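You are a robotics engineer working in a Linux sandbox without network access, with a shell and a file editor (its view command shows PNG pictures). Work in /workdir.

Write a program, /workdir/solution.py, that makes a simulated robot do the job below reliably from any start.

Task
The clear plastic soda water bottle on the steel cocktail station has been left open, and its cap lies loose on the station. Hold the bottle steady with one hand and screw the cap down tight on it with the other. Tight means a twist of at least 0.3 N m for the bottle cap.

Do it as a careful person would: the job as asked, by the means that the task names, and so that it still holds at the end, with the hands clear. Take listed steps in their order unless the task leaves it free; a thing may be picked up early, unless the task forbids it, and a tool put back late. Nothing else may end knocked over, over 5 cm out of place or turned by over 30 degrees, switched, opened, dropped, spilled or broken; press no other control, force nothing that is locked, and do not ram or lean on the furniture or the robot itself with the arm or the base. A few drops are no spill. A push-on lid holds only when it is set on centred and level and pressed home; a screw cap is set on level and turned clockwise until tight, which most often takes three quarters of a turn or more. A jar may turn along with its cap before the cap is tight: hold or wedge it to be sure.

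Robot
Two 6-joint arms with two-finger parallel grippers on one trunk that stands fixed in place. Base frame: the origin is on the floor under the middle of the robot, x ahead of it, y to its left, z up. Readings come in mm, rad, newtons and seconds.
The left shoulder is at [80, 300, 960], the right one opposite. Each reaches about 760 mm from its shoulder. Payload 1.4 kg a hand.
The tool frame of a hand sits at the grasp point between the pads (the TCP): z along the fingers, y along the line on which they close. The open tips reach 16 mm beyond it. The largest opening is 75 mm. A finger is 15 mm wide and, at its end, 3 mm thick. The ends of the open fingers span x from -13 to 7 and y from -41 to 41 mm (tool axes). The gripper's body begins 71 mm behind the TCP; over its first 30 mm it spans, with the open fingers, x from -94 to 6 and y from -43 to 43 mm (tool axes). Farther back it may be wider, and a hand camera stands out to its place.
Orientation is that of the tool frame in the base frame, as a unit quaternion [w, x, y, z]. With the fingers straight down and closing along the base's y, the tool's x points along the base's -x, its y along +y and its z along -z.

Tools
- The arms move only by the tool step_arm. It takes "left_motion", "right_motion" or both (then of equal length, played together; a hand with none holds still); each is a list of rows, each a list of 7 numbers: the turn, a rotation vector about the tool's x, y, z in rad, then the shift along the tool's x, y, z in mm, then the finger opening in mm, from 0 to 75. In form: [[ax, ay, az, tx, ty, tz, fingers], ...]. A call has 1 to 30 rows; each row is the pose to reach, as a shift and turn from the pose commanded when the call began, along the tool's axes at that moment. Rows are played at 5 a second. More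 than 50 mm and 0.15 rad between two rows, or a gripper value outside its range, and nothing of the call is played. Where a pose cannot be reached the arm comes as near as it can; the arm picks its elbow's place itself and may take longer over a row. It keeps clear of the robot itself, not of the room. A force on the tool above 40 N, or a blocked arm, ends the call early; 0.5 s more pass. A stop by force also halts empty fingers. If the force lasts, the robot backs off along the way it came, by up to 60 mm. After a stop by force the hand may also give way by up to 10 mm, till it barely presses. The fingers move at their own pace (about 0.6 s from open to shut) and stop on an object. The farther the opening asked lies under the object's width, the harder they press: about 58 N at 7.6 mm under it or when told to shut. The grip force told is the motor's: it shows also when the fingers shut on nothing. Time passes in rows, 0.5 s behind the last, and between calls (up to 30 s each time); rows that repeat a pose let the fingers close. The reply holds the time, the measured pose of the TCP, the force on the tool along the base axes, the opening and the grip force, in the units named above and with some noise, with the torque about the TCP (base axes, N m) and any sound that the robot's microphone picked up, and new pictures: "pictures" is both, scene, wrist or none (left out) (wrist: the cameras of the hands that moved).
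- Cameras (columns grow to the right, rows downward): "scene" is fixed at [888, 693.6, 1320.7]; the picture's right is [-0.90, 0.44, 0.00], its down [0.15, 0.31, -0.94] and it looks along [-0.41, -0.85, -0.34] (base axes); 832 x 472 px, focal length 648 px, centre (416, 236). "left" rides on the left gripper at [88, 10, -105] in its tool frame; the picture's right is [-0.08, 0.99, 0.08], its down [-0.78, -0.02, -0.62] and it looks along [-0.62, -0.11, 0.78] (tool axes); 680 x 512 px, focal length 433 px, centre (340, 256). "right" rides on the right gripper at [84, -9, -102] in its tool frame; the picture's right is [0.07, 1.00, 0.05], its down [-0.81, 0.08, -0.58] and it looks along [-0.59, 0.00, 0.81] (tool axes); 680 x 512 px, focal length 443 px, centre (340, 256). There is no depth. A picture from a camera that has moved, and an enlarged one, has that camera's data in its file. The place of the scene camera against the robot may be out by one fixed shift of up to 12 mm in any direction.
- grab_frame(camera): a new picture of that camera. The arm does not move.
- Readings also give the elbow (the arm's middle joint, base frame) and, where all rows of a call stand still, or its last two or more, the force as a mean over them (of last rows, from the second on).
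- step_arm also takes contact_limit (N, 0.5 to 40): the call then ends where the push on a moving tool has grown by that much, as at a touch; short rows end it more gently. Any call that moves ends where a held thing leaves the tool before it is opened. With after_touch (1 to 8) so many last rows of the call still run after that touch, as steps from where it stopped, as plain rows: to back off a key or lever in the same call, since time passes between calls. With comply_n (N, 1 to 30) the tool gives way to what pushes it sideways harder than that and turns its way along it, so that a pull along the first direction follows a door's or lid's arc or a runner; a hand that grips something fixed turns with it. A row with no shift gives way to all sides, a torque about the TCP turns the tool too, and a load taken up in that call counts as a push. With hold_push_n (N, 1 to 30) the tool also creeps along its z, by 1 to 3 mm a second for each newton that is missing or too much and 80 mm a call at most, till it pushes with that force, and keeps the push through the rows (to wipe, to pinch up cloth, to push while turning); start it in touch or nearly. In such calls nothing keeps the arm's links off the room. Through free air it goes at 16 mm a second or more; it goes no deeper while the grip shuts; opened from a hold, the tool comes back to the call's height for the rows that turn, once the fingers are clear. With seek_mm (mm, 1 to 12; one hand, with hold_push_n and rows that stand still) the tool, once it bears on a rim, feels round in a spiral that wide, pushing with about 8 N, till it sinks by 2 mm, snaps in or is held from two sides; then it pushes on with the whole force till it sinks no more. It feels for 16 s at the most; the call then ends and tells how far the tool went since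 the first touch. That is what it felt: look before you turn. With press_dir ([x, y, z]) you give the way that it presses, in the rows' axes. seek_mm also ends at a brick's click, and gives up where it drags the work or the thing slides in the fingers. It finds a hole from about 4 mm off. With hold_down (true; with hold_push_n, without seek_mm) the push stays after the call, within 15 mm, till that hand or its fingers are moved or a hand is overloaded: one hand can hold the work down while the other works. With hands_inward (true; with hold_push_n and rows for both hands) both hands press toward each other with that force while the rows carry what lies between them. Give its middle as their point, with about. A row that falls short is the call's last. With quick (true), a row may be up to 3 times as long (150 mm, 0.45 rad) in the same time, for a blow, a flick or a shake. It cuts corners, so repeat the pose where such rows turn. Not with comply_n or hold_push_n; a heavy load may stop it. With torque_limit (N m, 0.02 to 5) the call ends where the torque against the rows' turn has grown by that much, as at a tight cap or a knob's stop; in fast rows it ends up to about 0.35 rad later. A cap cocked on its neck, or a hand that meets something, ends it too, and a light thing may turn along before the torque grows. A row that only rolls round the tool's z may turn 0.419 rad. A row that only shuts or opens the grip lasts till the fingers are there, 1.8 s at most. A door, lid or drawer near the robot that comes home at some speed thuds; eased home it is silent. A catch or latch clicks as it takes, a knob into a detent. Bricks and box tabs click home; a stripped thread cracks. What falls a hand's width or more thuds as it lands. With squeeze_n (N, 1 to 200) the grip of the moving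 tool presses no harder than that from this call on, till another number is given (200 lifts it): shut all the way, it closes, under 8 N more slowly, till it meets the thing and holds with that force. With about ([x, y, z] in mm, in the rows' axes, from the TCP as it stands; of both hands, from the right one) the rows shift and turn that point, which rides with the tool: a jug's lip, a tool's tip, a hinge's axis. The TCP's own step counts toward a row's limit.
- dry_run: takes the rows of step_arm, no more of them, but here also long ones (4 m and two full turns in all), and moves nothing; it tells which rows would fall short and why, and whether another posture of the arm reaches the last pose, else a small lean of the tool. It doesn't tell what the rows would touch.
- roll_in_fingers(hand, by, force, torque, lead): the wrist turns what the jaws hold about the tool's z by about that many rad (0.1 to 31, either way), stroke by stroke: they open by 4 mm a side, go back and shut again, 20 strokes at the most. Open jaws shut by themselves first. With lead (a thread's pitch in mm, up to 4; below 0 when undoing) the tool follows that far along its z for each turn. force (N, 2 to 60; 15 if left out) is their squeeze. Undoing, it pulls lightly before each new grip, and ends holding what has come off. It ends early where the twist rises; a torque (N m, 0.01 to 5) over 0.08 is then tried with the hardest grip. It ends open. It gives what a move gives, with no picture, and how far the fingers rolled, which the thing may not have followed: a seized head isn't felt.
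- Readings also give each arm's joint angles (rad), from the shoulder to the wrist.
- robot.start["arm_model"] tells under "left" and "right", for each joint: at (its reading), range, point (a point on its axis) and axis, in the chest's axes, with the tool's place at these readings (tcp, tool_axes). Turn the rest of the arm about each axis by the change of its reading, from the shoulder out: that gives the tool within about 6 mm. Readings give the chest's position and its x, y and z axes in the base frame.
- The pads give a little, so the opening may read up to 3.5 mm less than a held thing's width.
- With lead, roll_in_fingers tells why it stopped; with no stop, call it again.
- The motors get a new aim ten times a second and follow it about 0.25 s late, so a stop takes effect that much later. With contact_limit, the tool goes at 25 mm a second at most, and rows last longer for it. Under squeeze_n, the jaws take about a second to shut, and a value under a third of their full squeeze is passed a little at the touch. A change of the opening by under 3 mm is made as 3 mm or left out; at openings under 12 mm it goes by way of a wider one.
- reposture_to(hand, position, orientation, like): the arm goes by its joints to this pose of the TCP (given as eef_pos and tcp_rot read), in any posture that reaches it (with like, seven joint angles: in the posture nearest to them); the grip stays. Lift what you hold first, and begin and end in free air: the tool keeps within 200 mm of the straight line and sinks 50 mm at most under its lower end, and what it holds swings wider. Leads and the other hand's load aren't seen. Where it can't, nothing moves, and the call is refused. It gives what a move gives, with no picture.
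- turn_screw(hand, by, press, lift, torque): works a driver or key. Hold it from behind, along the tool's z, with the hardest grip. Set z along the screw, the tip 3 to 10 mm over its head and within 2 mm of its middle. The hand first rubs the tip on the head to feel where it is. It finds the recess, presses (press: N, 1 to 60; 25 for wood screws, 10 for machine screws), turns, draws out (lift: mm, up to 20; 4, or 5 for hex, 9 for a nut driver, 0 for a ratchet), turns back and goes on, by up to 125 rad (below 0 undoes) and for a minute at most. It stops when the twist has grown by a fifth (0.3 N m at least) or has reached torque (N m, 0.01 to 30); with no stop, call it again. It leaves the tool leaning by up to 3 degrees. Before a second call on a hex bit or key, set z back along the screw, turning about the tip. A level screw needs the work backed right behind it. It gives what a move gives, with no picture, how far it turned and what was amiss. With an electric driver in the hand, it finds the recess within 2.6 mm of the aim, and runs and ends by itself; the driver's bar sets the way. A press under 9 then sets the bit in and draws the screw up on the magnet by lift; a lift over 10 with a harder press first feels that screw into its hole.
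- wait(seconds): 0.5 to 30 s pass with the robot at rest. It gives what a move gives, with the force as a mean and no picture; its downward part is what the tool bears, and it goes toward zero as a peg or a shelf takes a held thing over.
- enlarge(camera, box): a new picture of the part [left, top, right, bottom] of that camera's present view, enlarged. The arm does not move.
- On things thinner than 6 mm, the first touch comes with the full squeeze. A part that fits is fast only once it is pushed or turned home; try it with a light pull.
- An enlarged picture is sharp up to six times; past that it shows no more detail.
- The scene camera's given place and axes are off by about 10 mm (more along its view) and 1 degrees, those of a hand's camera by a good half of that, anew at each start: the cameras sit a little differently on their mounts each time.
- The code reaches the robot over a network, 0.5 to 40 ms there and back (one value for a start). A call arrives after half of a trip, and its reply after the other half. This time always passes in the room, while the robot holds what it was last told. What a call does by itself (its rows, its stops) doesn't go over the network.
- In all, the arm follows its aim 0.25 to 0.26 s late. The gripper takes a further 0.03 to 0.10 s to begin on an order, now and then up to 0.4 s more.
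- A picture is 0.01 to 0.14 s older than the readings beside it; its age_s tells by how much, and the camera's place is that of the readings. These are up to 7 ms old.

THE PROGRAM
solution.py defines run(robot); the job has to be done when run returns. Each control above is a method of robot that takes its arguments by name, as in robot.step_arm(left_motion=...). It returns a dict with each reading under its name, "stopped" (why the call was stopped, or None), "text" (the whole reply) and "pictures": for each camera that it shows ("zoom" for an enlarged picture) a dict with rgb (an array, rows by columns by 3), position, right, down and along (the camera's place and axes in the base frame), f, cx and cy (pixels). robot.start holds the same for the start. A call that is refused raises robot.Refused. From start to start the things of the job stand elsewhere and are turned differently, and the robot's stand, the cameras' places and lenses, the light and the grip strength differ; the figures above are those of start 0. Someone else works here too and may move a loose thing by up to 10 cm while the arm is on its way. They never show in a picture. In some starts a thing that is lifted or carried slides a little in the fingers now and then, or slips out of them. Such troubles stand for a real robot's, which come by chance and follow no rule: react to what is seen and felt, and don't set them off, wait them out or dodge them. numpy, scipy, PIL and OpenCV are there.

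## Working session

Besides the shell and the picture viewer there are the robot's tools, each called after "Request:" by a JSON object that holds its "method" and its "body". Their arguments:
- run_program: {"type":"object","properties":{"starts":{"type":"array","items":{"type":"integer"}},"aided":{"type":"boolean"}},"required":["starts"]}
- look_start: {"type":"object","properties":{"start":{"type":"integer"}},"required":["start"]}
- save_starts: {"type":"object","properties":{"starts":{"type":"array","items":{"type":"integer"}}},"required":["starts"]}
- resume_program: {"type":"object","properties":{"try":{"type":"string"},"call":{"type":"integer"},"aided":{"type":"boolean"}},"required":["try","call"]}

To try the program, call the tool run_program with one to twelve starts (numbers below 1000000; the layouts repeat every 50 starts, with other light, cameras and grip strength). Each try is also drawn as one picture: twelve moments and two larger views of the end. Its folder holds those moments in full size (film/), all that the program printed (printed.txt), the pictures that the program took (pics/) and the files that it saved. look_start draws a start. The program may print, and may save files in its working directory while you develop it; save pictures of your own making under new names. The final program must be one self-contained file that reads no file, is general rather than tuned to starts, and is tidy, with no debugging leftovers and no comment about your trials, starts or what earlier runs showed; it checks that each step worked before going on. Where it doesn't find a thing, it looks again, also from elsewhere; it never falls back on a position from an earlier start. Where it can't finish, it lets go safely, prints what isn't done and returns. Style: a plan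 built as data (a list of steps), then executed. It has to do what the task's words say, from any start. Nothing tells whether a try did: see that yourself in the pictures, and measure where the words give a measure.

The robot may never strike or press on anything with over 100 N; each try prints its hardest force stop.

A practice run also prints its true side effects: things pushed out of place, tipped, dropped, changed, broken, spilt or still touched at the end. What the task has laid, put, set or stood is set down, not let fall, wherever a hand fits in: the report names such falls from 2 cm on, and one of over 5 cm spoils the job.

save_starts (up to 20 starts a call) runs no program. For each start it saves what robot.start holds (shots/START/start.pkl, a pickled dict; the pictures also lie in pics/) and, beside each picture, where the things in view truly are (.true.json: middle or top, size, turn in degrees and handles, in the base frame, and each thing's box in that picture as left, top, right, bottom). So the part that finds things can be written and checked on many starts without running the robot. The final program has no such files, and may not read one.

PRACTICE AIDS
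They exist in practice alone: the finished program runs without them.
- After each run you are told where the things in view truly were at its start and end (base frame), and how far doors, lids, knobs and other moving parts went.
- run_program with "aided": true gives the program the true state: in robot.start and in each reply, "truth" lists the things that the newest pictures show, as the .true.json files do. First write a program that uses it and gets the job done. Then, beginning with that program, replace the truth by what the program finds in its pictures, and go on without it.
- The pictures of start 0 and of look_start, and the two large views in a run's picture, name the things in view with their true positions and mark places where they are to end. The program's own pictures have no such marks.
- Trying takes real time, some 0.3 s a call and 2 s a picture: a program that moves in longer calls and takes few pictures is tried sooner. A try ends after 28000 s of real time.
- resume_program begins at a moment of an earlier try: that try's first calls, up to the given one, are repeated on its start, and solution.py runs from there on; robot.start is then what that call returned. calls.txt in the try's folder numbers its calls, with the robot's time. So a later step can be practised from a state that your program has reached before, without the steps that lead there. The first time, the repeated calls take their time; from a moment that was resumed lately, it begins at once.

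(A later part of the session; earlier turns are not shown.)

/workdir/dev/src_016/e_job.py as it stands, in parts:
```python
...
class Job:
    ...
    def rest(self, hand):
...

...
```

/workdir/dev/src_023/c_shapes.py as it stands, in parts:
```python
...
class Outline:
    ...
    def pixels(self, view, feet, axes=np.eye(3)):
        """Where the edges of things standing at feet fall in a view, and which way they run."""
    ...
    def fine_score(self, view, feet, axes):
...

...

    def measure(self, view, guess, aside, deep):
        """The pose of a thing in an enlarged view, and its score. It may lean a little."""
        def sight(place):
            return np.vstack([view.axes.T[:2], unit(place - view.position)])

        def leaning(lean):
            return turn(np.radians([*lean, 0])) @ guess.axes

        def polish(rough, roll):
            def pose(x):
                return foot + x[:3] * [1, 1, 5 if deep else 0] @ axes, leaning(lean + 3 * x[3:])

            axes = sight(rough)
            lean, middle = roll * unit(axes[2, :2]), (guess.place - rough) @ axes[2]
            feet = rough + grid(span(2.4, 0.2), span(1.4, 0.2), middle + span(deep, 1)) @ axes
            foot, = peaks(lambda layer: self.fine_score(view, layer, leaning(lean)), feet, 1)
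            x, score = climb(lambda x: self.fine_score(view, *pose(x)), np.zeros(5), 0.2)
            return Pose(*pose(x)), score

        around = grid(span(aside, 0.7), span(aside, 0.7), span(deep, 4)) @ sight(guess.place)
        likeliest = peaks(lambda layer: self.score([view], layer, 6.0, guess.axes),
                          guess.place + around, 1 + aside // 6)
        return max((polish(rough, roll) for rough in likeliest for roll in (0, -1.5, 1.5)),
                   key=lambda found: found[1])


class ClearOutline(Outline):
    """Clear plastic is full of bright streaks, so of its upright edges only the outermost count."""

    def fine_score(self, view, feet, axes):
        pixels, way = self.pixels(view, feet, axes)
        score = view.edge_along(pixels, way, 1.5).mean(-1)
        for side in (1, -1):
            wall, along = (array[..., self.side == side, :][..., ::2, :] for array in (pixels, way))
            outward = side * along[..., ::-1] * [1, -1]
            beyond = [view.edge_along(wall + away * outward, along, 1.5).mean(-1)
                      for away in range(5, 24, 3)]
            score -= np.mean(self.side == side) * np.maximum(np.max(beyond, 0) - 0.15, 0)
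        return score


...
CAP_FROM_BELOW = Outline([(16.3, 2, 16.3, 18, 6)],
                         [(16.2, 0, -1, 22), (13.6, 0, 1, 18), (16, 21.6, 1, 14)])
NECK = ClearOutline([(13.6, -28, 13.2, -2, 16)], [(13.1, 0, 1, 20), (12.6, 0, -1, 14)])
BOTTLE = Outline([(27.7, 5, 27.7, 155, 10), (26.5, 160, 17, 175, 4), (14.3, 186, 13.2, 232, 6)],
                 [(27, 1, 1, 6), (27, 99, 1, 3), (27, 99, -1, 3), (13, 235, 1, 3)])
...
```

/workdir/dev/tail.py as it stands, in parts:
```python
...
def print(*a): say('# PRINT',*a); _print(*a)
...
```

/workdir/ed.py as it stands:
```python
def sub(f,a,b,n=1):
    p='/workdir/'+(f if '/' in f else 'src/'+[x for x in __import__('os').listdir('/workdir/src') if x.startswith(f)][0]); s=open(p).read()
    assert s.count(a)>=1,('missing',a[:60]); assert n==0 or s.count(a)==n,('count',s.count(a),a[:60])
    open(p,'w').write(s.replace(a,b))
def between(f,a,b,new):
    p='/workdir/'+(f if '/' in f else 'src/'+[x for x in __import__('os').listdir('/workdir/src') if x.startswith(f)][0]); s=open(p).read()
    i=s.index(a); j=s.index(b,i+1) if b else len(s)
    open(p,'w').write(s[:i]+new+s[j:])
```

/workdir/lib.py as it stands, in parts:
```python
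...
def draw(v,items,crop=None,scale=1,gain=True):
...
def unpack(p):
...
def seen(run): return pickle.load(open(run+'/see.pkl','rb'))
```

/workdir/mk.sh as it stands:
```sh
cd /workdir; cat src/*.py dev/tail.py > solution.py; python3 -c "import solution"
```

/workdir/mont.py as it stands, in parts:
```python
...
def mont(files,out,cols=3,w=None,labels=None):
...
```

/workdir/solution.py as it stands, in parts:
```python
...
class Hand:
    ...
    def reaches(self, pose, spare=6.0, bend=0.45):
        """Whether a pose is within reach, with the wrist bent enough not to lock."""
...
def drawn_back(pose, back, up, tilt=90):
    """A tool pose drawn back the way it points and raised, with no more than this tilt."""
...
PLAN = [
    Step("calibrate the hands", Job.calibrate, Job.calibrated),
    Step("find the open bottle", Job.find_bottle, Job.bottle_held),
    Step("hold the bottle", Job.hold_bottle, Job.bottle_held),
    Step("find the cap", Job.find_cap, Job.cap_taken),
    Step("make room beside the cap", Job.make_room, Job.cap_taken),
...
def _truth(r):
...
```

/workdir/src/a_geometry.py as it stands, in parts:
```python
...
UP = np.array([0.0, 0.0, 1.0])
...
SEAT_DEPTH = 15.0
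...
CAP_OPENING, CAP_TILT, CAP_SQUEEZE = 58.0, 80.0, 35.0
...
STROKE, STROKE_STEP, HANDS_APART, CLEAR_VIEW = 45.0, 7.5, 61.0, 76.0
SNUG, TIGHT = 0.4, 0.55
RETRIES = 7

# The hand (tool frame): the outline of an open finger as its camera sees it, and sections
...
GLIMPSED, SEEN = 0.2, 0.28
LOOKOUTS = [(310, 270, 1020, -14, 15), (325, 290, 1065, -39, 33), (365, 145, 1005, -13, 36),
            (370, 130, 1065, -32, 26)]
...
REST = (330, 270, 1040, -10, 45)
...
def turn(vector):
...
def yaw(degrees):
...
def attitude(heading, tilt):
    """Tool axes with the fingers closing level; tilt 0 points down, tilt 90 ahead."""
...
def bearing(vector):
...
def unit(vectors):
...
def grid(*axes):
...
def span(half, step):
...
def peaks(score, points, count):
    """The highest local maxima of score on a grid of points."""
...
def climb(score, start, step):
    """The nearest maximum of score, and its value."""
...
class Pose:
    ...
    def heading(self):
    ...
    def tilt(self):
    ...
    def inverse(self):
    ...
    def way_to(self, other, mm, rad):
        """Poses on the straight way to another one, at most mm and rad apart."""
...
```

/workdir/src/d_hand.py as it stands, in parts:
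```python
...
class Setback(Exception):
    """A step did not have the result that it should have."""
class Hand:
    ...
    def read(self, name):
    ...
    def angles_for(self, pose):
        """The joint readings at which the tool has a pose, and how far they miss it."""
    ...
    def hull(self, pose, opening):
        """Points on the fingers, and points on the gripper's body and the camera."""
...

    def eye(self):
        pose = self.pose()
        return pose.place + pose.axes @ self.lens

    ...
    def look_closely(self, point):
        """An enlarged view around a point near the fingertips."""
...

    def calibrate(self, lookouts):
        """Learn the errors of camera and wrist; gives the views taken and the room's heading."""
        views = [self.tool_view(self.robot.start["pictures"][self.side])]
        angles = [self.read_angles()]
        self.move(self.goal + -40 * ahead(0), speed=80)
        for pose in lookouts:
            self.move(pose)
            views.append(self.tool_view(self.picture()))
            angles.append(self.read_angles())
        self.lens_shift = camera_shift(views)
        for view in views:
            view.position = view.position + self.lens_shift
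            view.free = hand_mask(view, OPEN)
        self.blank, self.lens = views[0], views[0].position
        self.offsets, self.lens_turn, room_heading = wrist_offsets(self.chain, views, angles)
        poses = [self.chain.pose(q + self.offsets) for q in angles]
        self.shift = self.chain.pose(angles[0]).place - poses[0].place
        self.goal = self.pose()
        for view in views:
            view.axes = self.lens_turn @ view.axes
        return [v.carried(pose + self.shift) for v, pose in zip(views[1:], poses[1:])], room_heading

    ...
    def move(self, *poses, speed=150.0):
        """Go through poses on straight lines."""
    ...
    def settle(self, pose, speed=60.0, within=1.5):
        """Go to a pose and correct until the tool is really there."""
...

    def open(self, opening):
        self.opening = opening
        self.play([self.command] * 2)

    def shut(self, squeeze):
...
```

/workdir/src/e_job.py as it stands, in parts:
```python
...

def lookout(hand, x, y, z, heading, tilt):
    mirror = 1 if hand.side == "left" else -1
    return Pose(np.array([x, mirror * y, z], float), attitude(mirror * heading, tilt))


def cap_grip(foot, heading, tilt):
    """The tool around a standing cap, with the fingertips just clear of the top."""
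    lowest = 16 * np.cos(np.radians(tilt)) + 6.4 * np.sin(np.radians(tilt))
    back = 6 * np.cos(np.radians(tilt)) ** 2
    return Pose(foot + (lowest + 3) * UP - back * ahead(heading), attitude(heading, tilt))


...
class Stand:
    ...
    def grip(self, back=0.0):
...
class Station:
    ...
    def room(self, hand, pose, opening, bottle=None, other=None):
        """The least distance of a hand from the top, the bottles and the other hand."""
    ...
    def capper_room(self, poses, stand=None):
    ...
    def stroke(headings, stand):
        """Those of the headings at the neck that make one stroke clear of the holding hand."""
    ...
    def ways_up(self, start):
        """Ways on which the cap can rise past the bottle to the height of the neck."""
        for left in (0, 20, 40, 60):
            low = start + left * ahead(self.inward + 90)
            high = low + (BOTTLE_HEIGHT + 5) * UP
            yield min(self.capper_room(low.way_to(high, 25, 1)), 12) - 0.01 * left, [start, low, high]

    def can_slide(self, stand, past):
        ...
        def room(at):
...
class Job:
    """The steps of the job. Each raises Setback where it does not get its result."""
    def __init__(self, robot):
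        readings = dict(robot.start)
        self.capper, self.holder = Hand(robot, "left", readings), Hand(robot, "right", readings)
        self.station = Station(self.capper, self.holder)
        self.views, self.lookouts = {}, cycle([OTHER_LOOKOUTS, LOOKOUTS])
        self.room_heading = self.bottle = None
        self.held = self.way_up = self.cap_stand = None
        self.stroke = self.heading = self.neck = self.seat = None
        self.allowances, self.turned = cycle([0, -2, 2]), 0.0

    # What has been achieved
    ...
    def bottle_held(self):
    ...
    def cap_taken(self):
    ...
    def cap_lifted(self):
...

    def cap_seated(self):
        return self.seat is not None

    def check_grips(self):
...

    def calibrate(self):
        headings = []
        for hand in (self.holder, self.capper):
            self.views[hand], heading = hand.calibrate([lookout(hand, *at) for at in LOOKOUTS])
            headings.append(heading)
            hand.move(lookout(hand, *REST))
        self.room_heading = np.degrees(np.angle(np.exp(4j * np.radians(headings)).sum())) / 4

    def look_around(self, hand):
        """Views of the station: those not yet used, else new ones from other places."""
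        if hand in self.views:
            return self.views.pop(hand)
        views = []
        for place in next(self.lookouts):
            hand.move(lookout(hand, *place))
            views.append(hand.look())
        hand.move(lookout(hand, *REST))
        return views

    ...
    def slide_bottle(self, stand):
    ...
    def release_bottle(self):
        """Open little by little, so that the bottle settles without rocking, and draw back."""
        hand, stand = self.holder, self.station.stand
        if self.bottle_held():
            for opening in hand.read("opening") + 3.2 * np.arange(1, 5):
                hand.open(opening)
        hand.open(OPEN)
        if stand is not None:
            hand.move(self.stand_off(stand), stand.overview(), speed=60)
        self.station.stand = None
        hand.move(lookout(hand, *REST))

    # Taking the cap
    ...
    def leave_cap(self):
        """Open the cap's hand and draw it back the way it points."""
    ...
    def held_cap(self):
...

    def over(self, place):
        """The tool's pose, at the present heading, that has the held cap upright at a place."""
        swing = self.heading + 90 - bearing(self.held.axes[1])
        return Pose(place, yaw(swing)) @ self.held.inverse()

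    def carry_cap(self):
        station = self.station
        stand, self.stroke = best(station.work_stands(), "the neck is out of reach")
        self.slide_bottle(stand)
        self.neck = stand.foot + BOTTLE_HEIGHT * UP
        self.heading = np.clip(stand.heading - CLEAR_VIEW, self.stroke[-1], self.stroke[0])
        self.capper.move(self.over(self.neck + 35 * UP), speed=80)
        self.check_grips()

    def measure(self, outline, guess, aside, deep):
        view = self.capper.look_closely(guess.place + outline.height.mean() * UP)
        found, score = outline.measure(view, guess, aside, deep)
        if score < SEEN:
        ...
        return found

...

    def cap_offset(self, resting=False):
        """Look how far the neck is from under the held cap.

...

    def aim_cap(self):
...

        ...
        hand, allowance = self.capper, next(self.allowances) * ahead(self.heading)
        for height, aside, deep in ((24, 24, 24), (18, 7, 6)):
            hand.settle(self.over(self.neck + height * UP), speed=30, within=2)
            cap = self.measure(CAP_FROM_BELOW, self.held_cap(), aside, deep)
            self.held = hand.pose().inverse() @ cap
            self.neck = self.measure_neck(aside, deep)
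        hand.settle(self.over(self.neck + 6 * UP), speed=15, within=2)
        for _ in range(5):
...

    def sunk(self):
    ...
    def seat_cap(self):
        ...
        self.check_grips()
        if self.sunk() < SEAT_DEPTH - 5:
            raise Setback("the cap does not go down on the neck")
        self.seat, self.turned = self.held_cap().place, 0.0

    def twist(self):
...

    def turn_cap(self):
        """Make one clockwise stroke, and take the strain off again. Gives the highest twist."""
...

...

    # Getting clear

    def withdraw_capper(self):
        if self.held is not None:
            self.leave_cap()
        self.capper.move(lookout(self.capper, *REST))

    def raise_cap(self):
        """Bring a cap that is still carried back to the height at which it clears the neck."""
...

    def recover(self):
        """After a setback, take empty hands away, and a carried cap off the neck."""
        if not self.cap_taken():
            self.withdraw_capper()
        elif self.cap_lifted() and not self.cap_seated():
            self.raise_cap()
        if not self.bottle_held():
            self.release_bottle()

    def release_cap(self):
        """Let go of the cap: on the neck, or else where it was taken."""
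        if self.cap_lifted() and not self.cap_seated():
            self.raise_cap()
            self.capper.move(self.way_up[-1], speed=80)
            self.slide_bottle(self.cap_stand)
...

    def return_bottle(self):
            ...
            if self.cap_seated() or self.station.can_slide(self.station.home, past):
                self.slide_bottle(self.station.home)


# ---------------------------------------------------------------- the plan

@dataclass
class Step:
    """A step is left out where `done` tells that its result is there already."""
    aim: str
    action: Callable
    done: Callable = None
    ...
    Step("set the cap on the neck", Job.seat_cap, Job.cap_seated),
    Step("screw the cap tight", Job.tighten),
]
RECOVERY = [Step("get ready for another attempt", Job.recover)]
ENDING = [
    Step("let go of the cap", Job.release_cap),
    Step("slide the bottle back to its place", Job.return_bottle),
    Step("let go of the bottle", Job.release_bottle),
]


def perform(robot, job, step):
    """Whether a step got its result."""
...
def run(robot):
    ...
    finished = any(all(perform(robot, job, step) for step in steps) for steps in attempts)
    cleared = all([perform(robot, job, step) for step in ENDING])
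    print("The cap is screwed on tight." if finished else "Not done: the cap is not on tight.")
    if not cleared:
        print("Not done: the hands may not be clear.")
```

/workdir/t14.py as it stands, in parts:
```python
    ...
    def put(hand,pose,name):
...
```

```bash
cd /workdir && sed -i "s/                if n=='NECK' and S\[i-1\].*$//" vm.py && python3 vm.py 3 024_start311:10,12 024_start308:10,12 024_start304:10 024_start219:10; python3 rep.py 024 'CAP_F' 100 | grep -v ==
```

```text
# 10 CAP_F lean[0.8 -1.6] s0.62 moved[-1.5 1.1 2.2]
# 12 CAP_F lean[0 0.3] s0.60 moved[-0 -0 -0.2]
# 8 CAP_F lean[-0.4 -1.5] s0.56 moved[-0.8 0.4 -0.5]
# 10 CAP_F lean[0.5 0.5] s0.55 moved[-0.2 -0.2 0.2]
# 10 CAP_F lean[0.2 -1.2] s0.52 moved[0.4 -0.2 -0]
# 12 CAP_F lean[0.1 0.2] s0.51 moved[0.1 -0.3 0.7]
# 10 CAP_F lean[1.1 0.2] s0.60 moved[-1.5 0 0.8]
# 12 CAP_F lean[-0.4 -0.9] s0.62 moved[0.1 0.4 -0.1]
# 8 CAP_F lean[-0.1 -0.7] s0.55 moved[-0.5 0.4 2.2]
# 10 CAP_F lean[-0.1 -0.2] s0.54 moved[0.4 0.3 0]
# 8 CAP_F lean[0.7 -0.6] s0.64 moved[-0.5 -0.2 1]
# 10 CAP_F lean[0.2 -0] s0.63 moved[0.2 -0.4 0.3]
# 8 CAP_F lean[-0.5 1.8] s0.48 moved[0.4 -0.3 2]
# 10 CAP_F lean[0.6 -0.6] s0.49 moved[-1.8 0.8 -1.1]
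# 10 CAP_F lean[-0 0.2] s0.59 moved[-3.3 0.9 -0.7]
# 12 CAP_F lean[-0.1 0.1] s0.60 moved[0 -0.2 -0.1]
# 8 CAP_F lean[0.6 -1.2] s0.56 moved[-1.7 0.8 1.9]
# 10 CAP_F lean[0.5 0] s0.53 moved[-0.2 -0.2 -0.3]
# 10 CAP_F lean[-1.6 -2.8] s0.39 moved[4.8 -5.5 -3.7]
# 12 CAP_F lean[-1.2 1.7] s0.35 moved[1.3 4.2 -1.2]
# 8 CAP_F lean[0.6 -0.4] s0.60 moved[-1.7 0.9 1.8]
# 10 CAP_F lean[0.4 1.1] s0.58 moved[1.3 -0.6 0.6]
# 10 CAP_F lean[-1.5 -1.2] s0.31 moved[-3.7 3.9 -12.2]
# 12 CAP_F lean[-3.7 1.7] s0.32 moved[2.5 -2.9 -3.8]
```

View /workdir/pics/m.png

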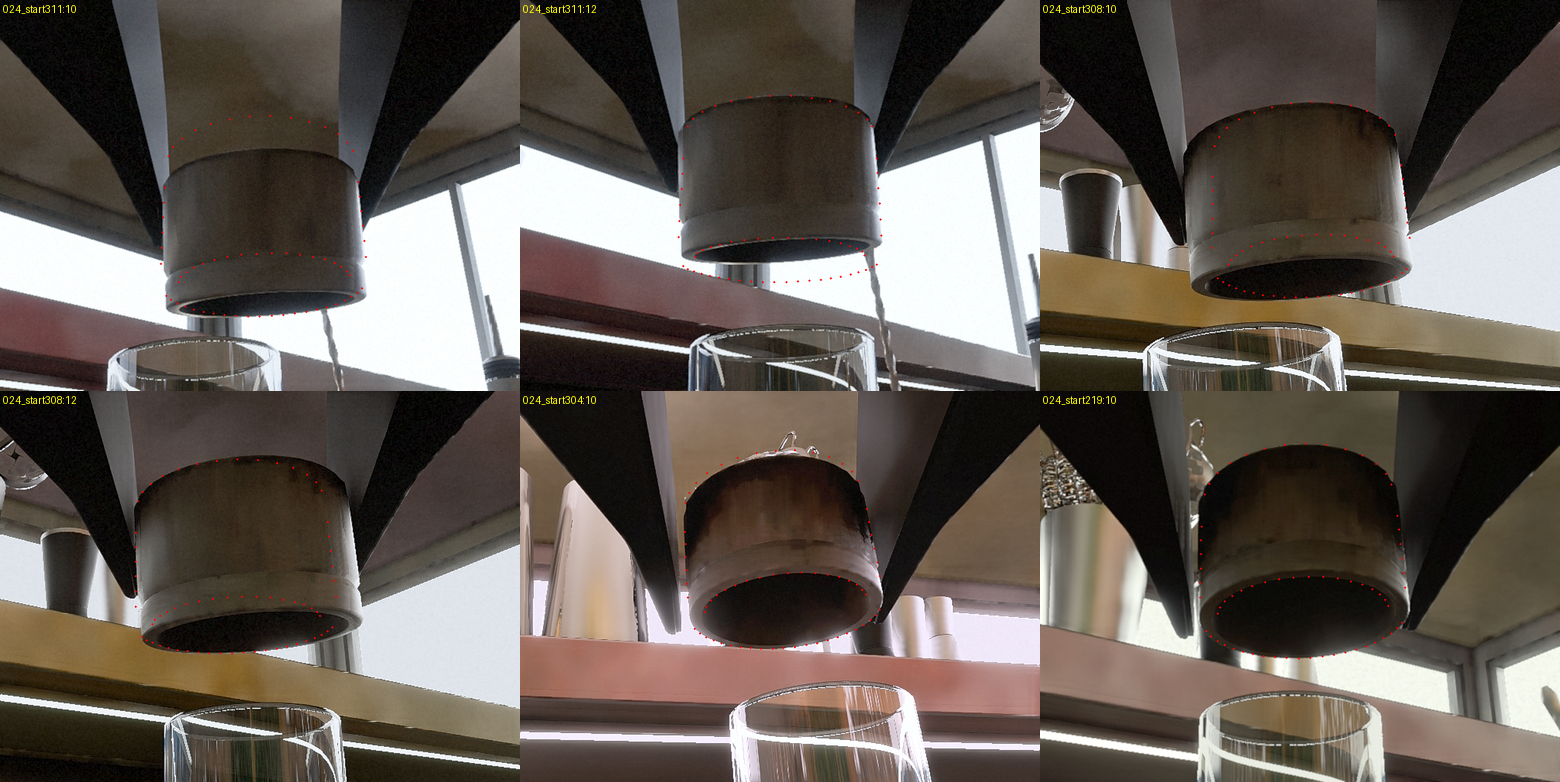

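```bash
cd /workdir && cp -r src dev/src_024 && cat > /tmp/e2.py <<'E'
from ed import *
between('c_',"    def measure(self, view","class ClearOutline",'''    def measure(self, view, guess, reach, pitch=0):
        """The pose of a thing in an enlarged view, and its score.

        It is sought within reach (across, down and along the view) of the guess, and pitched by
        up to so many degrees. Besides, it may lean a little any way.
        """
        def sight(place):
            return np.vstack([view.axes.T[:2], unit(place - view.position)])

        def rough_score(feet, axes):
            return self.score([view], feet, 6.0, axes)

        def polish(rough, roll):
            def leaning(more):
                return turn(np.radians([*(roll * unit(axes[2, :2]) + more), 0])) @ rough.axes

            def pose(x):
                return foot + x[:3] * [1, 1, min(reach[2], 5)] @ axes, leaning(3 * x[3:])

            axes = sight(rough.place)
            depths = (guess.place - rough.place) @ axes[2] + span(reach[2], 1)
            feet = rough.place + grid(span(2.4, 0.2), span(1.4, 0.2), depths) @ axes
            foot, = peaks(lambda layer: self.fine_score(view, layer, leaning(0)), feet, 1)
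            x, score = climb(lambda x: self.fine_score(view, *pose(x)), np.zeros(5), 0.2)
            return Pose(*pose(x)), score

        around, poses = guess.place + grid(*map(span, reach, (0.7, 0.7, 4))) @ sight(guess.place), []
        for angle in span(pitch, 3):
            pitched = turn(np.radians(angle) * view.axes[:, 0]) @ guess.axes
            likeliest = peaks(lambda layer: rough_score(layer, pitched), around, 5)
            poses += [Pose(foot, pitched) for foot in likeliest]
        poses.sort(key=lambda pose: -rough_score(pose.place, pose.axes))
        return max((polish(pose, roll) for pose in poses[:1 + reach[1] // 6]
                    for roll in (0, -1.5, 1.5)), key=lambda found: found[1])


''')
E
PYTHONPATH=/workdir python3 /tmp/e2.py && cat lib.py | head -50 && cat > t16.py <<'E'
from lib import *
import glob,time
# offline re-measure of held cap with pitch search
ims=[];lab=[]
for d in sorted(sum([glob.glob(f'/workdir/runs/{a}*') for a in sys.argv[1:]],[])):
    S=seen(d); g=None
    for i,(n,vs,args,res,tr) in enumerate(S):
        if n!='CAP_FROM_BELOW': continue
        v=unpack(vs[0]); t=time.time(); p,s=CAP_FROM_BELOW.measure(v,Pose(args[0],args[1]),(4,18,16),18)
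        lean=np.degrees(p.axes[:2,2])
        print(d[-12:],i,'old %.2f new %.2f'%(res[2],s),'d',p.place-res[0],'moved',p.place-args[0],'lean',lean,'true',tr.get('C',{}).get('tilt'),'%.1fs'%(time.time()-t))
        if abs(s-res[2])>.04: ims.append(draw(v,[(CAP_FROM_BELOW.pixels(v,p.place,p.axes)[0],(255,0,0))])); lab.append(d[-12:]+f':{i}')
if ims: mont(ims[:9],'pics/m.png',3,500,lab)
E
python3 t16.py 024 023_start21[39]
```

```text
import glob,pickle,sys,time
for _f in sorted(glob.glob('/workdir/src/*.py')): exec(compile(open(_f).read(),_f,'exec'))
from mont import mont,Image
np.set_printoptions(precision=1,suppress=True,linewidth=200)
def rpose(r,side):
    w,x,y,z=r[side+'_tcp_rot']
    return np.array(r[side+'_eef_pos'],float),Rotation.from_quat([x,y,z,w]).as_matrix()
def truth(r):
    t=r['truth']; o={}
    for x in t:
        if x['name']=='soda water bottle': o['bottle']=np.r_[x['centre'][:2],x['foot_top_z'][0]]
        if x['name']=='still water bottle': o['still']=np.r_[x['centre'][:2],x['foot_top_z'][0]]
        if x['name']=='bottle cap' and x['centre'][2]<850: o['cap']=np.r_[x['centre'][:2],x['foot_top_z'][0]]
    return o
def mkviews(D,b=0):
    o=[]
    for c,p,R,fr in D['views']:
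        v=View(c,p+b,R); v.free=fr.astype(np.float32); o.append(v)
    return o
def draw(v,items,crop=None,scale=1,gain=True):
    im=v.rgb.astype(np.float32)
    if gain: im=255*(im/255)**0.7
    im=cv2.resize(im.astype(np.uint8),None,fx=scale,fy=scale,interpolation=cv2.INTER_CUBIC)
    for px,col in items:
        for u,w in np.reshape(px,(-1,2)):
            if abs(u)<5000 and abs(w)<5000: cv2.circle(im,(int((u+.5)*scale),int((w+.5)*scale)),1,col,-1)
    im=Image.fromarray(im)
    if crop is not None: im=im.crop([int(c*scale) for c in crop])
    return im.rotate(180)
def load(D,h):
    K=Chain(D['start'],h); q=D[h]['q0']; b=K.pose(q).place-K.pose(q+D[h]['d']).place
    T={}
    for t in D['truth'][:5]: T.update(t)
    return mkviews(D[h],b),T
def rect(v,foot,w=45,h0=-25,h1=255,s=3):
    u=unit((foot-v.position)*[1,1,0]); e=np.cross(u,UP)
    G=grid(np.arange(h1,h0,-1/s),np.arange(-w,w,1/s))
    px=v.project(foot+G[...,:1]*UP+G[...,1:]*e).astype(np.float32)
    im=cv2.remap((255*(v.rgb/255.)**.7).astype(np.uint8),px[...,0],px[...,1],cv2.INTER_CUBIC)
    for h in range(0,h1,10):
        y=int((h1-h)*s); cv2.line(im,(0,y),(12 if h%50 else 25,y),(255,255,0),1)
    for x in range(-40,41,10):
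        for h in range(0,h1,10): cv2.circle(im,(int((x+w)*s),int((h1-h)*s)),1,(255,0,0),-1)
    return Image.fromarray(im)
def unpack(p):
    png,f,c,pos,ax,fr=p; rgb=cv2.imdecode(png,1)
    v=View(dict(rgb=rgb,f=f,cx=c[0]+.5,cy=c[1]+.5),pos,ax); v.free=np.unpackbits(fr).reshape(rgb.shape[:2]).astype(np.float32); return v
def seen(run): return pickle.load(open(run+'/see.pkl','rb'))
023_start213 10 old 0.67 new 0.67 d [-0.  0. -0.] moved [-3.3  2.   0.4] lean [ 0.1 -0.9] true None 3.1s
023_start213 12 old 0.58 new 0.58 d [ 0. -0.  0.] moved [ 3.2 -1.3  1.3] lean [ 0.1 -1.2] true None 3.3s
023_start213 33 old 0.62 new 0.63 d [-0.2  0.1 -0.1] moved [-3.1  1.3 -1.2] lean [-0.2  1.3] true None 3.1s
023_start213 35 old 0.57 new 0.57 d [-0.  -0.1 -0. ] moved [ 3.9 -1.8  2.3] lean [1.4 1.2] true None 3.1s
023_start219 8 old 0.45 new 0.64 d [-0.2  0.  -0.5] moved [-9.1  4.1 -1.4] lean [ 6.4 -2.3] true None 3.2s
023_start219 10 old 0.37 new 0.41 d [11.6 -4.3 -3. ] moved [ 9.4 -3.4 -4.6] lean [-3.5 -1.1] true None 3.4s
024_start213 10 old 0.62 new 0.62 d [0.1 0.  0. ] moved [-1.4  1.2  2.2] lean [ 0.7 -1.8] true 1 3.4s
024_start213 12 old 0.60 new 0.60 d [-0.1  0.  -0.1] moved [-0.1  0.  -0.3] lean [-0.1  0.2] true 1 3.4s
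024_start219 8 old 0.56 new 0.56 d [-0. -0.  0.] moved [-0.8  0.4 -0.5] lean [-0.4 -1.5] true 0 3.5s
024_start219 10 old 0.55 new 0.55 d [ 0. -0.  0.] moved [-0.2 -0.2  0.2] lean [0.5 0.6] true 2 3.4s
024_start220 10 old 0.52 new 0.52 d [ 0. -0.  0.] moved [ 0.4 -0.3  0. ] lean [ 0.2 -1.2] true 1 3.3s
024_start220 12 old 0.51 new 0.51 d [0. 0. 0.] moved [ 0.1 -0.3  0.7] lean [0.1 0.2] true 1 3.3s
024_start300 10 old 0.60 new 0.60 d [0.1 0.  0.1] moved [-1.4  0.1  0.9] lean [ 1.1 -0.2] true 1 3.4s
024_start300 12 old 0.62 new 0.62 d [-0.  0. -0.] moved [ 0.1  0.4 -0.1] lean [-0.4 -0.9] true 1 3.1s
024_start301 8 old 0.55 new 0.55 d [ 0. -0.  0.] moved [-0.5  0.4  2.2] lean [-0.2 -0.7] true 0 3.3s
024_start301 10 old 0.54 new 0.54 d [ 0. -0.  0.] moved [0.4 0.3 0. ] lean [-0.1 -0.2] true 1 3.4s
024_start302 8 old 0.64 new 0.64 d [-0.  0. -0.] moved [-0.5 -0.2  1. ] lean [ 0.7 -0.6] true 1 3.2s
024_start302 10 old 0.63 new 0.63 d [ 0. -0.  0.] moved [ 0.2 -0.4  0.4] lean [ 0.2 -0. ] true 0 3.4s
024_start303 8 old 0.48 new 0.48 d [-0.1  0.  -0.1] moved [ 0.3 -0.3  1.8] lean [-0.3  1.8] true 1 3.4s
024_start303 10 old 0.49 new 0.49 d [-0.1  0.  -0. ] moved [-1.9  0.8 -1.1] lean [ 0.7 -0.6] true 1 3.3s
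024_start304 10 old 0.59 new 0.59 d [-0.  0. -0.] moved [-3.3  0.9 -0.7] lean [-0.1  0.2] true 0 3.1s
024_start304 12 old 0.60 new 0.60 d [ 0. -0.  0.] moved [ 0.  -0.2 -0.1] lean [-0.1  0.1] true 0 3.2s
024_start306 8 old 0.56 new 0.56 d [ 0. -0.  0.] moved [-1.6  0.8  1.9] lean [ 0.6 -1.1] true 1 3.2s
024_start306 10 old 0.53 new 0.53 d [ 0. -0.  0.] moved [-0.2 -0.3 -0.3] lean [0.5 0. ] true 1 3.1s
024_start308 10 old 0.39 new 0.72 d [-5.1  7.7 -5.1] moved [-0.3  2.2 -8.8] lean [-5.7  4.5] true 7 3.6s
024_start308 12 old 0.35 new 0.66 d [-7.3  2.9 -3.8] moved [-5.9  7.1 -5.1] lean [-4.6  6.8] true 8 3.5s
024_start309 8 old 0.60 new 0.60 d [-0.1  0.  -0. ] moved [-1.7  0.9  1.8] lean [ 0.6 -0.5] true 1 3.4s
024_start309 10 old 0.58 new 0.58 d [-0.  0. -0.] moved [ 1.3 -0.6  0.6] lean [0.5 1.1] true 0 3.4s
024_start311 10 old 0.31 new 0.69 d [ 4.2 -4.9 -1. ] moved [  0.5  -1.  -13.2] lean [-8.1  7.7] true 10 3.6s
024_start311 12 old 0.32 new 0.69 d [ 1.7 -2.5  2.5] moved [ 4.1 -5.3 -1.3] lean [-6.6  9. ] true 10 3.6s
```

```bash
cd /workdir && cat t14.py
```

```text
from lib import *
import json,types
from multiprocessing import Pool
def layout(n):
    T={}
    for f in glob.glob(f'shots/{n}/pics/*.true.json'): T.update(truth({'truth':json.load(open(f))['things']}))
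    return T
def f(a):
    n,seed=a; T=layout(n); rng=np.random.default_rng(n*100+seed); B,C,S=T['bottle'],T['cap'],T['still']
    for _ in range(5000):
        h=rng.uniform(-8,8)+(47 if n==37 else 0); e=B-rng.uniform(26,98)*ahead(h); d=lambda p:(p-e)@ahead(h)
        if 50<d(C)<105 and 24<d(S)<105: break
    what=''
    if seed:
        for _ in range(1000):
            k=rng.integers(2); v=rng.uniform(30,100)*ahead(rng.uniform(0,360)); b,c=B+v*(k==0),C+v*(k==1)
            if d(b)>30 and d(c)>25 and flat_distance(b,c)>65 and flat_distance(b,S)>78: B,C=b,c; what='BC'[k]+str(v[:2].round()); break
    rob=types.SimpleNamespace(start=pickle.load(open(f'shots/{n}/start.pkl','rb'))); j=Job(rob); st=j.station
    def put(hand,pose,name):
        q,m=hand.angles_for(pose)
        if m>10: raise Setback('unreachable '+name+' %.0f'%m)
        a=np.zeros(7); a[hand.chain.joints]=q; hand.readings[hand.side+'_joint angles']=a
    for hd in(j.capper,j.holder): put(hd,lookout(hd,*REST),'rest')
    st.inward,st.edge,st.neighbour,st.cap=h,e,S,C; o=f'{n} {what} B{B[:2].round()} d{d(B):.0f} C{C[:2].round()} d{d(C):.0f}'
    try:
        s=best(st.bottle_grips(B),'bottle'); st.home=st.stand=s; o+=f' h{s.heading:.0f}'
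        put(j.holder,s.overview(),'overview'); put(j.holder,j.stand_off(s),'standoff'); put(j.holder,s.grip(),'grip')
        r=min(st.room(j.holder,p,OPEN) for p in lookout(j.holder,*REST).way_to(s.overview(),15,.1)+s.overview().way_to(j.stand_off(s),15,.1))
        if r<8: o+=f' APPROACH{r:.0f}'
        if not any(st.cap_grips(st.cap, STEEP_TILTS + [CAP_TILT], 10)):
            st.stand=best([*st.roomy_stands(),(-np.inf,st.stand)],''); o+=f' room{(st.stand.foot-B)[:2].round()}'
        def sight(hh):
            for distance in (120, 50):
                grips = [cap_grip(st.cap, hh, tilt) for tilt in (45, 50, 55)]
                poses = [grip + -(distance + more) * grip.axes[:, 2] for more in (0, 25, 50, 75) for grip in grips]
                p=next(filter(j.capper.reaches, poses), poses[-1]); put(j.capper,p,'sight')
                if st.capper_room([p])<0: return ' SIGHT%.0f'%st.capper_room([p])
            return ''
        if not any(st.cap_grips(st.cap,[CAP_TILT],12)):
            hh,t=best(st.cap_grips(st.cap,STEEP_TILTS,0),'steep'); o+=sight(hh); st.cap=best(st.cap_spots(hh,t),'spot'); o+=f' fetch{t}'
        hh,t=best(st.cap_grips(st.cap,[CAP_TILT],6),'level'); o+=sight(hh); g=cap_grip(st.cap,hh,t)
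        put(j.capper,drawn_back(g,35,30,70),'pre'); put(j.capper,drawn_back(g,60,40,66),'leave0')
        for p in best(st.ways_up(g+25*UP),''): put(j.capper,p,'up')
        w,k=best(st.work_stands(),'work'); o+=f' work{(w.foot-B)[:2].round()} sw{w.heading-s.heading:.0f} k{np.ptp(k):.0f}'
        for hh in k:
            g=cap_grip(w.foot+220*UP,hh,80); put(j.capper,g,'neck'); q=j.capper.read_angles(); put(j.capper,drawn_back(g,25,12,76),'leave1 %.0f %s'%(hh,q)); put(j.capper,drawn_back(g,60,40,66),'leave %.0f %s'%(hh,q)); put(j.capper,g,'neck')
    except Setback as x: o+=f' FAIL {x}'
    return o.replace('. ',' ').replace('.]',']')
if __name__=='__main__':
    A=[(n,int(s)) for s in sys.argv[2:] for n in range(40)]
    import re
    for o in Pool(2).imap(f,A):
        if re.search(sys.argv[1],o): print(re.sub(' +',' ',o))
```

```bash
cd /workdir && python3 - <<'E'
s=open('t14.py').read()
s=s.replace("""        for hh in k:
""","""        ha=np.clip(w.heading-CLEAR_VIEW,k[-1],k[0]); o+=' TILT'
        put(j.capper,cap_grip(w.foot+270*UP,ha,80),'carry')
        for tt,dz in((66,14),(70,14),(73,8),(88,0),(92,0)):
            g=cap_grip(w.foot+(235+26+dz)*UP,ha,tt); a,m=j.capper.angles_for(g); o+=' %d:%.0f/%.2f/%.0f'%(tt,m,np.sin(a[4]),min(st.room(j.capper,g+-41*UP,36,None,np.vstack(j.holder.hull(w.grip(),56))),99))
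        for hh in k:
""")
open('t17.py','w').write(s)
E
python3 t17.py TILT 0 | sed -E 's/^([0-9]+) .*TILT/\1/' | awk 'NR%2==1'
```

```text
0 66:225/0.98/27 70:124/0.97/27 73:0/0.97/23 88:0/0.97/6 92:0/0.97/1
2 66:305/0.99/27 70:215/0.99/27 73:123/0.99/23 88:0/0.99/6 92:0/0.99/1
4 66:287/0.94/27 70:165/0.93/27 73:100/0.93/23 88:0/0.92/6 92:0/0.92/1
6 66:0/1.00/27 70:0/1.00/27 73:0/1.00/23 88:0/1.00/6 92:0/1.00/1
8 66:0/1.00/27 70:0/1.00/27 73:0/1.00/23 88:0/1.00/6 92:0/1.00/1
10 66:30/1.00/27 70:0/1.00/27 73:0/1.00/23 88:0/1.00/6 92:0/1.00/1
12 66:240/0.95/27 70:132/0.95/27 73:28/0.95/23 88:0/0.94/6 92:0/0.94/1
14 66:0/1.00/27 70:0/1.00/27 73:0/1.00/23 88:0/1.00/6 92:0/1.00/1
16 66:0/1.00/27 70:0/1.00/27 73:0/1.00/23 88:0/1.00/6 92:0/1.00/1
18 66:252/0.94/27 70:190/0.94/27 73:4/0.93/23 88:0/0.92/6 92:0/0.92/1
20 66:0/1.00/27 70:0/1.00/27 73:0/1.00/23 88:0/1.00/6 92:0/1.00/1
22 66:0/1.00/27 70:0/1.00/27 73:0/1.00/23 88:0/1.00/6 92:0/1.00/1
24 66:0/1.00/27 70:0/1.00/27 73:0/1.00/23 88:0/1.00/6 92:0/1.00/1
26 66:0/1.00/27 70:0/1.00/27 73:0/1.00/23 88:0/1.00/6 92:0/1.00/1
28 66:0/1.00/27 70:0/1.00/27 73:0/1.00/23 88:0/1.00/6 92:0/1.00/1
30 66:183/0.99/27 70:32/0.99/27 73:0/0.99/23 88:0/0.99/6 92:0/0.99/1
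32 66:9/1.00/27 70:0/1.00/27 73:0/1.00/23 88:0/1.00/6 92:0/1.00/1
34 66:0/1.00/27 70:0/1.00/27 73:0/1.00/23 88:0/1.00/6 92:0/1.00/1
36 66:0/1.00/27 70:0/1.00/27 73:0/1.00/23 88:0/1.00/6 92:0/1.00/1
38 66:258/1.00/27 70:151/1.00/27 73:0/1.00/23 88:0/1.00/6 92:0/1.00/1
```

```bash
cd /workdir && cat > /tmp/e3.py <<'E'
from ed import *
sub('c_',"""        around, poses = guess.place + grid(*map(span, reach, (0.7, 0.7, 4))) @ sight(guess.place), []
""","""        around = guess.place + grid(*map(span, reach, (0.7, 0.7, 4))) @ sight(guess.place)
        poses = []
""")
sub('c_',"NECK = ClearOutline([(13.6, -28, 13.2, -2, 16)], [(13.1, 0, 1, 20), (12.6, 0, -1, 14)])",
 "NECK = ClearOutline([(13.7, -28, 13.3, -2, 16)], [(13.2, 0, 1, 20), (12.7, 0, -1, 14)])")
sub('a_',"SNUG, TIGHT = 0.4, 0.55\n","SNUG, TIGHT = 0.4, 0.55\nLEAST_TURN, MOST_TURN = 150.0, 900.0\n")
# lookout/rest as Hand methods
between('e_',"def lookout(hand","def cap_grip","")
sub('d_',"""    def eye(self):""","""    def lookout(self, x, y, z, heading, tilt):
        mirror = 1 if self.side == "left" else -1
        return Pose(np.array([x, mirror * y, z], float), attitude(mirror * heading, tilt))

    def eye(self):""")
sub('d_',"def calibrate(self, lookouts):","def calibrate(self):")
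sub('d_',"""        for pose in lookouts:
            self.move(pose)
""","""        for place in LOOKOUTS:
            self.move(self.lookout(*place))
""")
sub('d_',"""    def open(self, opening):""","""    def rest(self):
        self.move(self.lookout(*REST))

    def open(self, opening):""")
sub('e_',"hand.calibrate([lookout(hand, *at) for at in LOOKOUTS])","hand.calibrate()")
sub('e_',"hand.move(lookout(hand, *place))","hand.move(hand.lookout(*place))")
sub('e_',"""        self.station.stand = None
        hand.move(lookout(hand, *REST))
""","""        self.station.stand = None
""")
sub('e_',"hand.move(lookout(hand, *REST))","hand.rest()",0)
sub('e_',"self.capper.move(lookout(self.capper, *REST))","self.capper.rest()")
sub('e_',"""        self.allowances, self.turned = cycle([0, -2, 2]), 0.0
""","""        self.allowances = cycle([0, -2, 2])
        self.turned, self.undone = 0.0, False
""")
between('e_',"    def over(self, place)","    def carry_cap",'''    def cap_askew(self):
        return abs(self.held.inverse().tilt() - CAP_TILT) > 6

    def over(self, place):
        """The tool's pose that has the held cap at a place, as level as the arm can hold it."""
        upright = yaw(self.heading + 90 - bearing(self.held.axes[1]))
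        tool = self.held.inverse()
        pitches = tool.tilt() - np.linspace(min(tool.tilt(), CAP_TILT + 7), CAP_TILT, 6)
        poses = [Pose(place, upright @ turn(np.radians(pitch) * tool.axes[:, 1])) @ tool
                 for pitch in pitches]
        return next(filter(self.capper.reaches, poses), poses[-1])

''')
between('e_',"    def measure(self, outline, guess","    def cap_offset",'''    def measure(self, outline, guess, reach, pitch=0):
        view = self.capper.look_closely(guess.place + outline.height.mean() * UP)
        found, score = outline.measure(view, guess, reach, pitch)
        if score < SEEN:
            raise Setback("cap and neck are not both to be seen")
        return found

    def measure_cap(self):
        """See how the cap sits in the fingers, where it may have slid and pitched."""
        cap = self.measure(CAP_FROM_BELOW, self.held_cap(), (4, 18, 16), pitch=18)
        self.held = self.capper.pose().inverse() @ cap

    def measure_neck(self, aside, deep):
        return self.measure(NECK, Pose(self.neck, np.eye(3)), (aside, aside, deep)).place

''')
sub('e_',"""        for height, aside, deep in ((24, 24, 24), (18, 7, 6)):
            hand.settle(self.over(self.neck + height * UP), speed=30, within=2)
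            cap = self.measure(CAP_FROM_BELOW, self.held_cap(), aside, deep)
            self.held = hand.pose().inverse() @ cap
            self.neck = self.measure_neck(aside, deep)
""","""        for height, reach in ((24, 24), (14, 6)):
            self.measure_cap()
            hand.settle(self.over(self.neck + height * UP), speed=30, within=2)
            self.neck = self.measure_neck(reach, reach)
""")
sub('e_',"""        if self.sunk() < SEAT_DEPTH - 5:
            raise Setback("the cap does not go down on the neck")
        self.seat, self.turned = self.held_cap().place, 0.0
""","""        if self.sunk() < SEAT_DEPTH / 2:
            raise Setback("the cap does not go down on the neck")
        self.seat = np.r_[self.held_cap().place[:2], self.neck[2] - SEAT_DEPTH]
""")
between('e_',"    def turn_cap(self)","    # Getting clear",'''    def around(self, pressing=False):
        """The tool's pose around the seated cap, low enough for the way that this screws down."""
        return cap_grip(self.seat - (3 + 4 * pressing) * UP, self.heading, CAP_TILT)

    def grip_anew(self, heading):
        """Let the cap settle level on the neck, and take it from another side."""
        hand, self.heading = self.capper, heading
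        hand.open(CAP_OPENING)
        hand.settle(self.around(), within=2)
        hand.shut(CAP_SQUEEZE)
        self.check_grips()

    def turn_cap(self):
        """Make one clockwise stroke, and take the strain off again. Gives the highest twist."""
        hand, twist = self.capper, 0.0
        self.grip_anew(self.stroke[0])
        while self.heading > self.stroke[-1] + 1 and twist < TIGHT:
            step = min(STROKE_STEP / (1 if twist < SNUG else 2.5), self.heading - self.stroke[-1])
            self.heading, self.turned = self.heading - step, self.turned + step
            hand.move(self.around(pressing=True))
            twist = max(twist, self.twist())
        if twist > SNUG / 2:
            self.heading += hand.pose().heading() - hand.goal.heading()
            hand.move(self.around())
        return twist

    def tighten(self):
        snug_strokes = 0
        while self.turned < MOST_TURN:
            twist = self.turn_cap()
            snug_strokes = snug_strokes + 1 if twist > SNUG else 0
            if twist >= TIGHT or snug_strokes == 3:
                return
        raise Setback("the cap turns without getting tight")

    def check_thread(self):
        """A cap that binds after a short way may be cocked, so it is undone, once."""
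        if self.turned < LEAST_TURN and not self.undone:
            for _ in range(int(self.turned / np.ptp(self.stroke) + 1.5)):
                self.grip_anew(self.stroke[-1])
                self.heading = self.stroke[0]
                self.capper.move(self.around())
            self.turned, self.undone = 0.0, True
            raise Setback("it binds too early")

''')
between('e_',"    def recover(self)","    def release_cap",'''    def recover(self):
        """After a setback, take empty hands away, and a carried cap off the neck.

        A cap that sits askew in the fingers is put down, to be taken afresh.
        """
        if not self.cap_taken() or self.cap_carried() and self.cap_askew():
            self.release_cap()
        elif self.cap_carried():
            self.raise_cap()
        if not self.bottle_held():
            self.release_bottle()
            self.withdraw_holder()

''')
sub('e_',"""    def cap_seated(self):""","""    def cap_carried(self):
        return self.cap_lifted() and not self.cap_seated()

    def cap_seated(self):""")
sub('e_',"""        if self.cap_lifted() and not self.cap_seated():
            self.raise_cap()
            self.capper.move(self.way_up[-1]""","""        if self.cap_carried():
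            self.raise_cap()
            self.capper.move(self.way_up[-1]""")
between('e_',"    def withdraw_capper","    def raise_cap","")
sub('e_',"""        self.withdraw_capper()

    def return_bottle""","""        if self.held is not None:
            self.leave_cap()
        self.capper.rest()

    def return_bottle""")
sub('e_',"""                self.slide_bottle(self.station.home)

""","""                self.slide_bottle(self.station.home)

    def see_bottle(self):
        if self.station.home is not None:
            self.sight(self.holder, BOTTLE, self.station.home.foot, "bottle")

    def withdraw_holder(self):
        self.holder.rest()

""")
sub('e_',"""    Step("screw the cap tight", Job.tighten),
""","""    Step("screw the cap tight", Job.tighten),
    Step("make sure that the cap is not cocked", Job.check_thread),
""")
sub('e_',"""    Step("let go of the bottle", Job.release_bottle),
""","""    Step("let go of the bottle", Job.release_bottle),
    Step("see that the bottle stands in its place", Job.see_bottle),
    Step("take the hand away", Job.withdraw_holder),
""")
sub('e_',"""    cleared = all([perform(robot, job, step) for step in ENDING])
    print("The cap is screwed on tight." if finished else "Not done: the cap is not on tight.")
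    if not cleared:
        print("Not done: the hands may not be clear.")
""","""    for step in ENDING:
        perform(robot, job, step)
    print("The cap is screwed on tight." if finished else "Not done: the cap is not on tight.")
""")
sub('e_',"""            yield min(self.capper_room(low.way_to(high, 25, 1)), 12) - 0.01 * left, [start, low, high]
""","""            room = self.capper_room(low.way_to(high, 25, 1))
            yield min(room, 12) - 0.01 * left, [start, low, high]
""")
sub('./t14.py',"lookout(hd,*REST)","hd.lookout(*REST)")
sub('./t14.py',"lookout(j.holder,*REST)","j.holder.lookout(*REST)")
E
PYTHONPATH=/workdir python3 /tmp/e3.py && sh mk.sh && awk 'length>100' src/*.py; grep -n "withdraw_capper\|lookout(hand" src/*.py
```

```text
(no output)
```

```bash
cd /workdir && cat > /tmp/e4.py <<'E'
from ed import *
between('e_',"    def leave_cap(self)","    def fetch_cap",'''    def leave_cap(self):
        """Open the cap's hand and draw it back the way it points, rising where it can."""
        hand, self.held = self.capper, None
        hand.open(CAP_OPENING)
        way = [drawn_back(hand.goal, 25, 12, 76), drawn_back(hand.goal, 60, 40, 66)]
        if not all(hand.reaches(pose, bend=0) for pose in way):
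            way = [drawn_back(hand.goal, 50, 0)]
        hand.move(*way, speed=60)

''')
E
PYTHONPATH=/workdir python3 /tmp/e4.py && cat > dev/faults.py <<'E'

# ---- dev fault injection (aided only)
def _once(name,fn,times=1):
    st=[s for s in PLAN if s.action.__name__==name][0]; old=st.action; n=[times]
    def new(job):
        n[0]-=1
        return fn(job,old) if n[0]>=0 else old(job)
    st.action=new
def _f_bottle(j,old): old(j); j.bottle=j.bottle+[0,70,0]
def _f_cap(j,old): old(j); j.station.cap=j.station.cap+[-20,70,0]
def _f_low(j,old):
    j.capper.move(j.capper.goal+30*UP); j.capper.open(50); j.capper.shut(30); old(j)
def _f_high(j,old):
    old(j); j.capper.open(50); j.capper.shut(30); j.check_grips()
def _f_askew(j,old):
    n=[1]; j.cap_askew=lambda:bool(n and n.pop()); raise Setback('test')
def _f_never(j,old): raise Setback('test')
def _f_undo(j,old): globals()['LEAST_TURN']=400; old(j)
_F={682:('check_thread',_f_undo),619:('find_bottle',_f_bottle),611:('find_cap',_f_cap),537:('lift_cap',_f_low),613:('lift_cap',_f_high),609:('seat_cap',_f_askew),591:('aim_cap',_f_never,99)}
_run2=run
def run(robot):
    _truth(robot.start)
    if 'B' in _TR and int(_TR['B']['centre'][0]) in _F: _once(*_F[int(_TR['B']['centre'][0])])
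    _run2(robot)
E
sh mk.sh && cat dev/faults.py >> solution.py && python3 -c "import solution"
```

```text
(no output)
```

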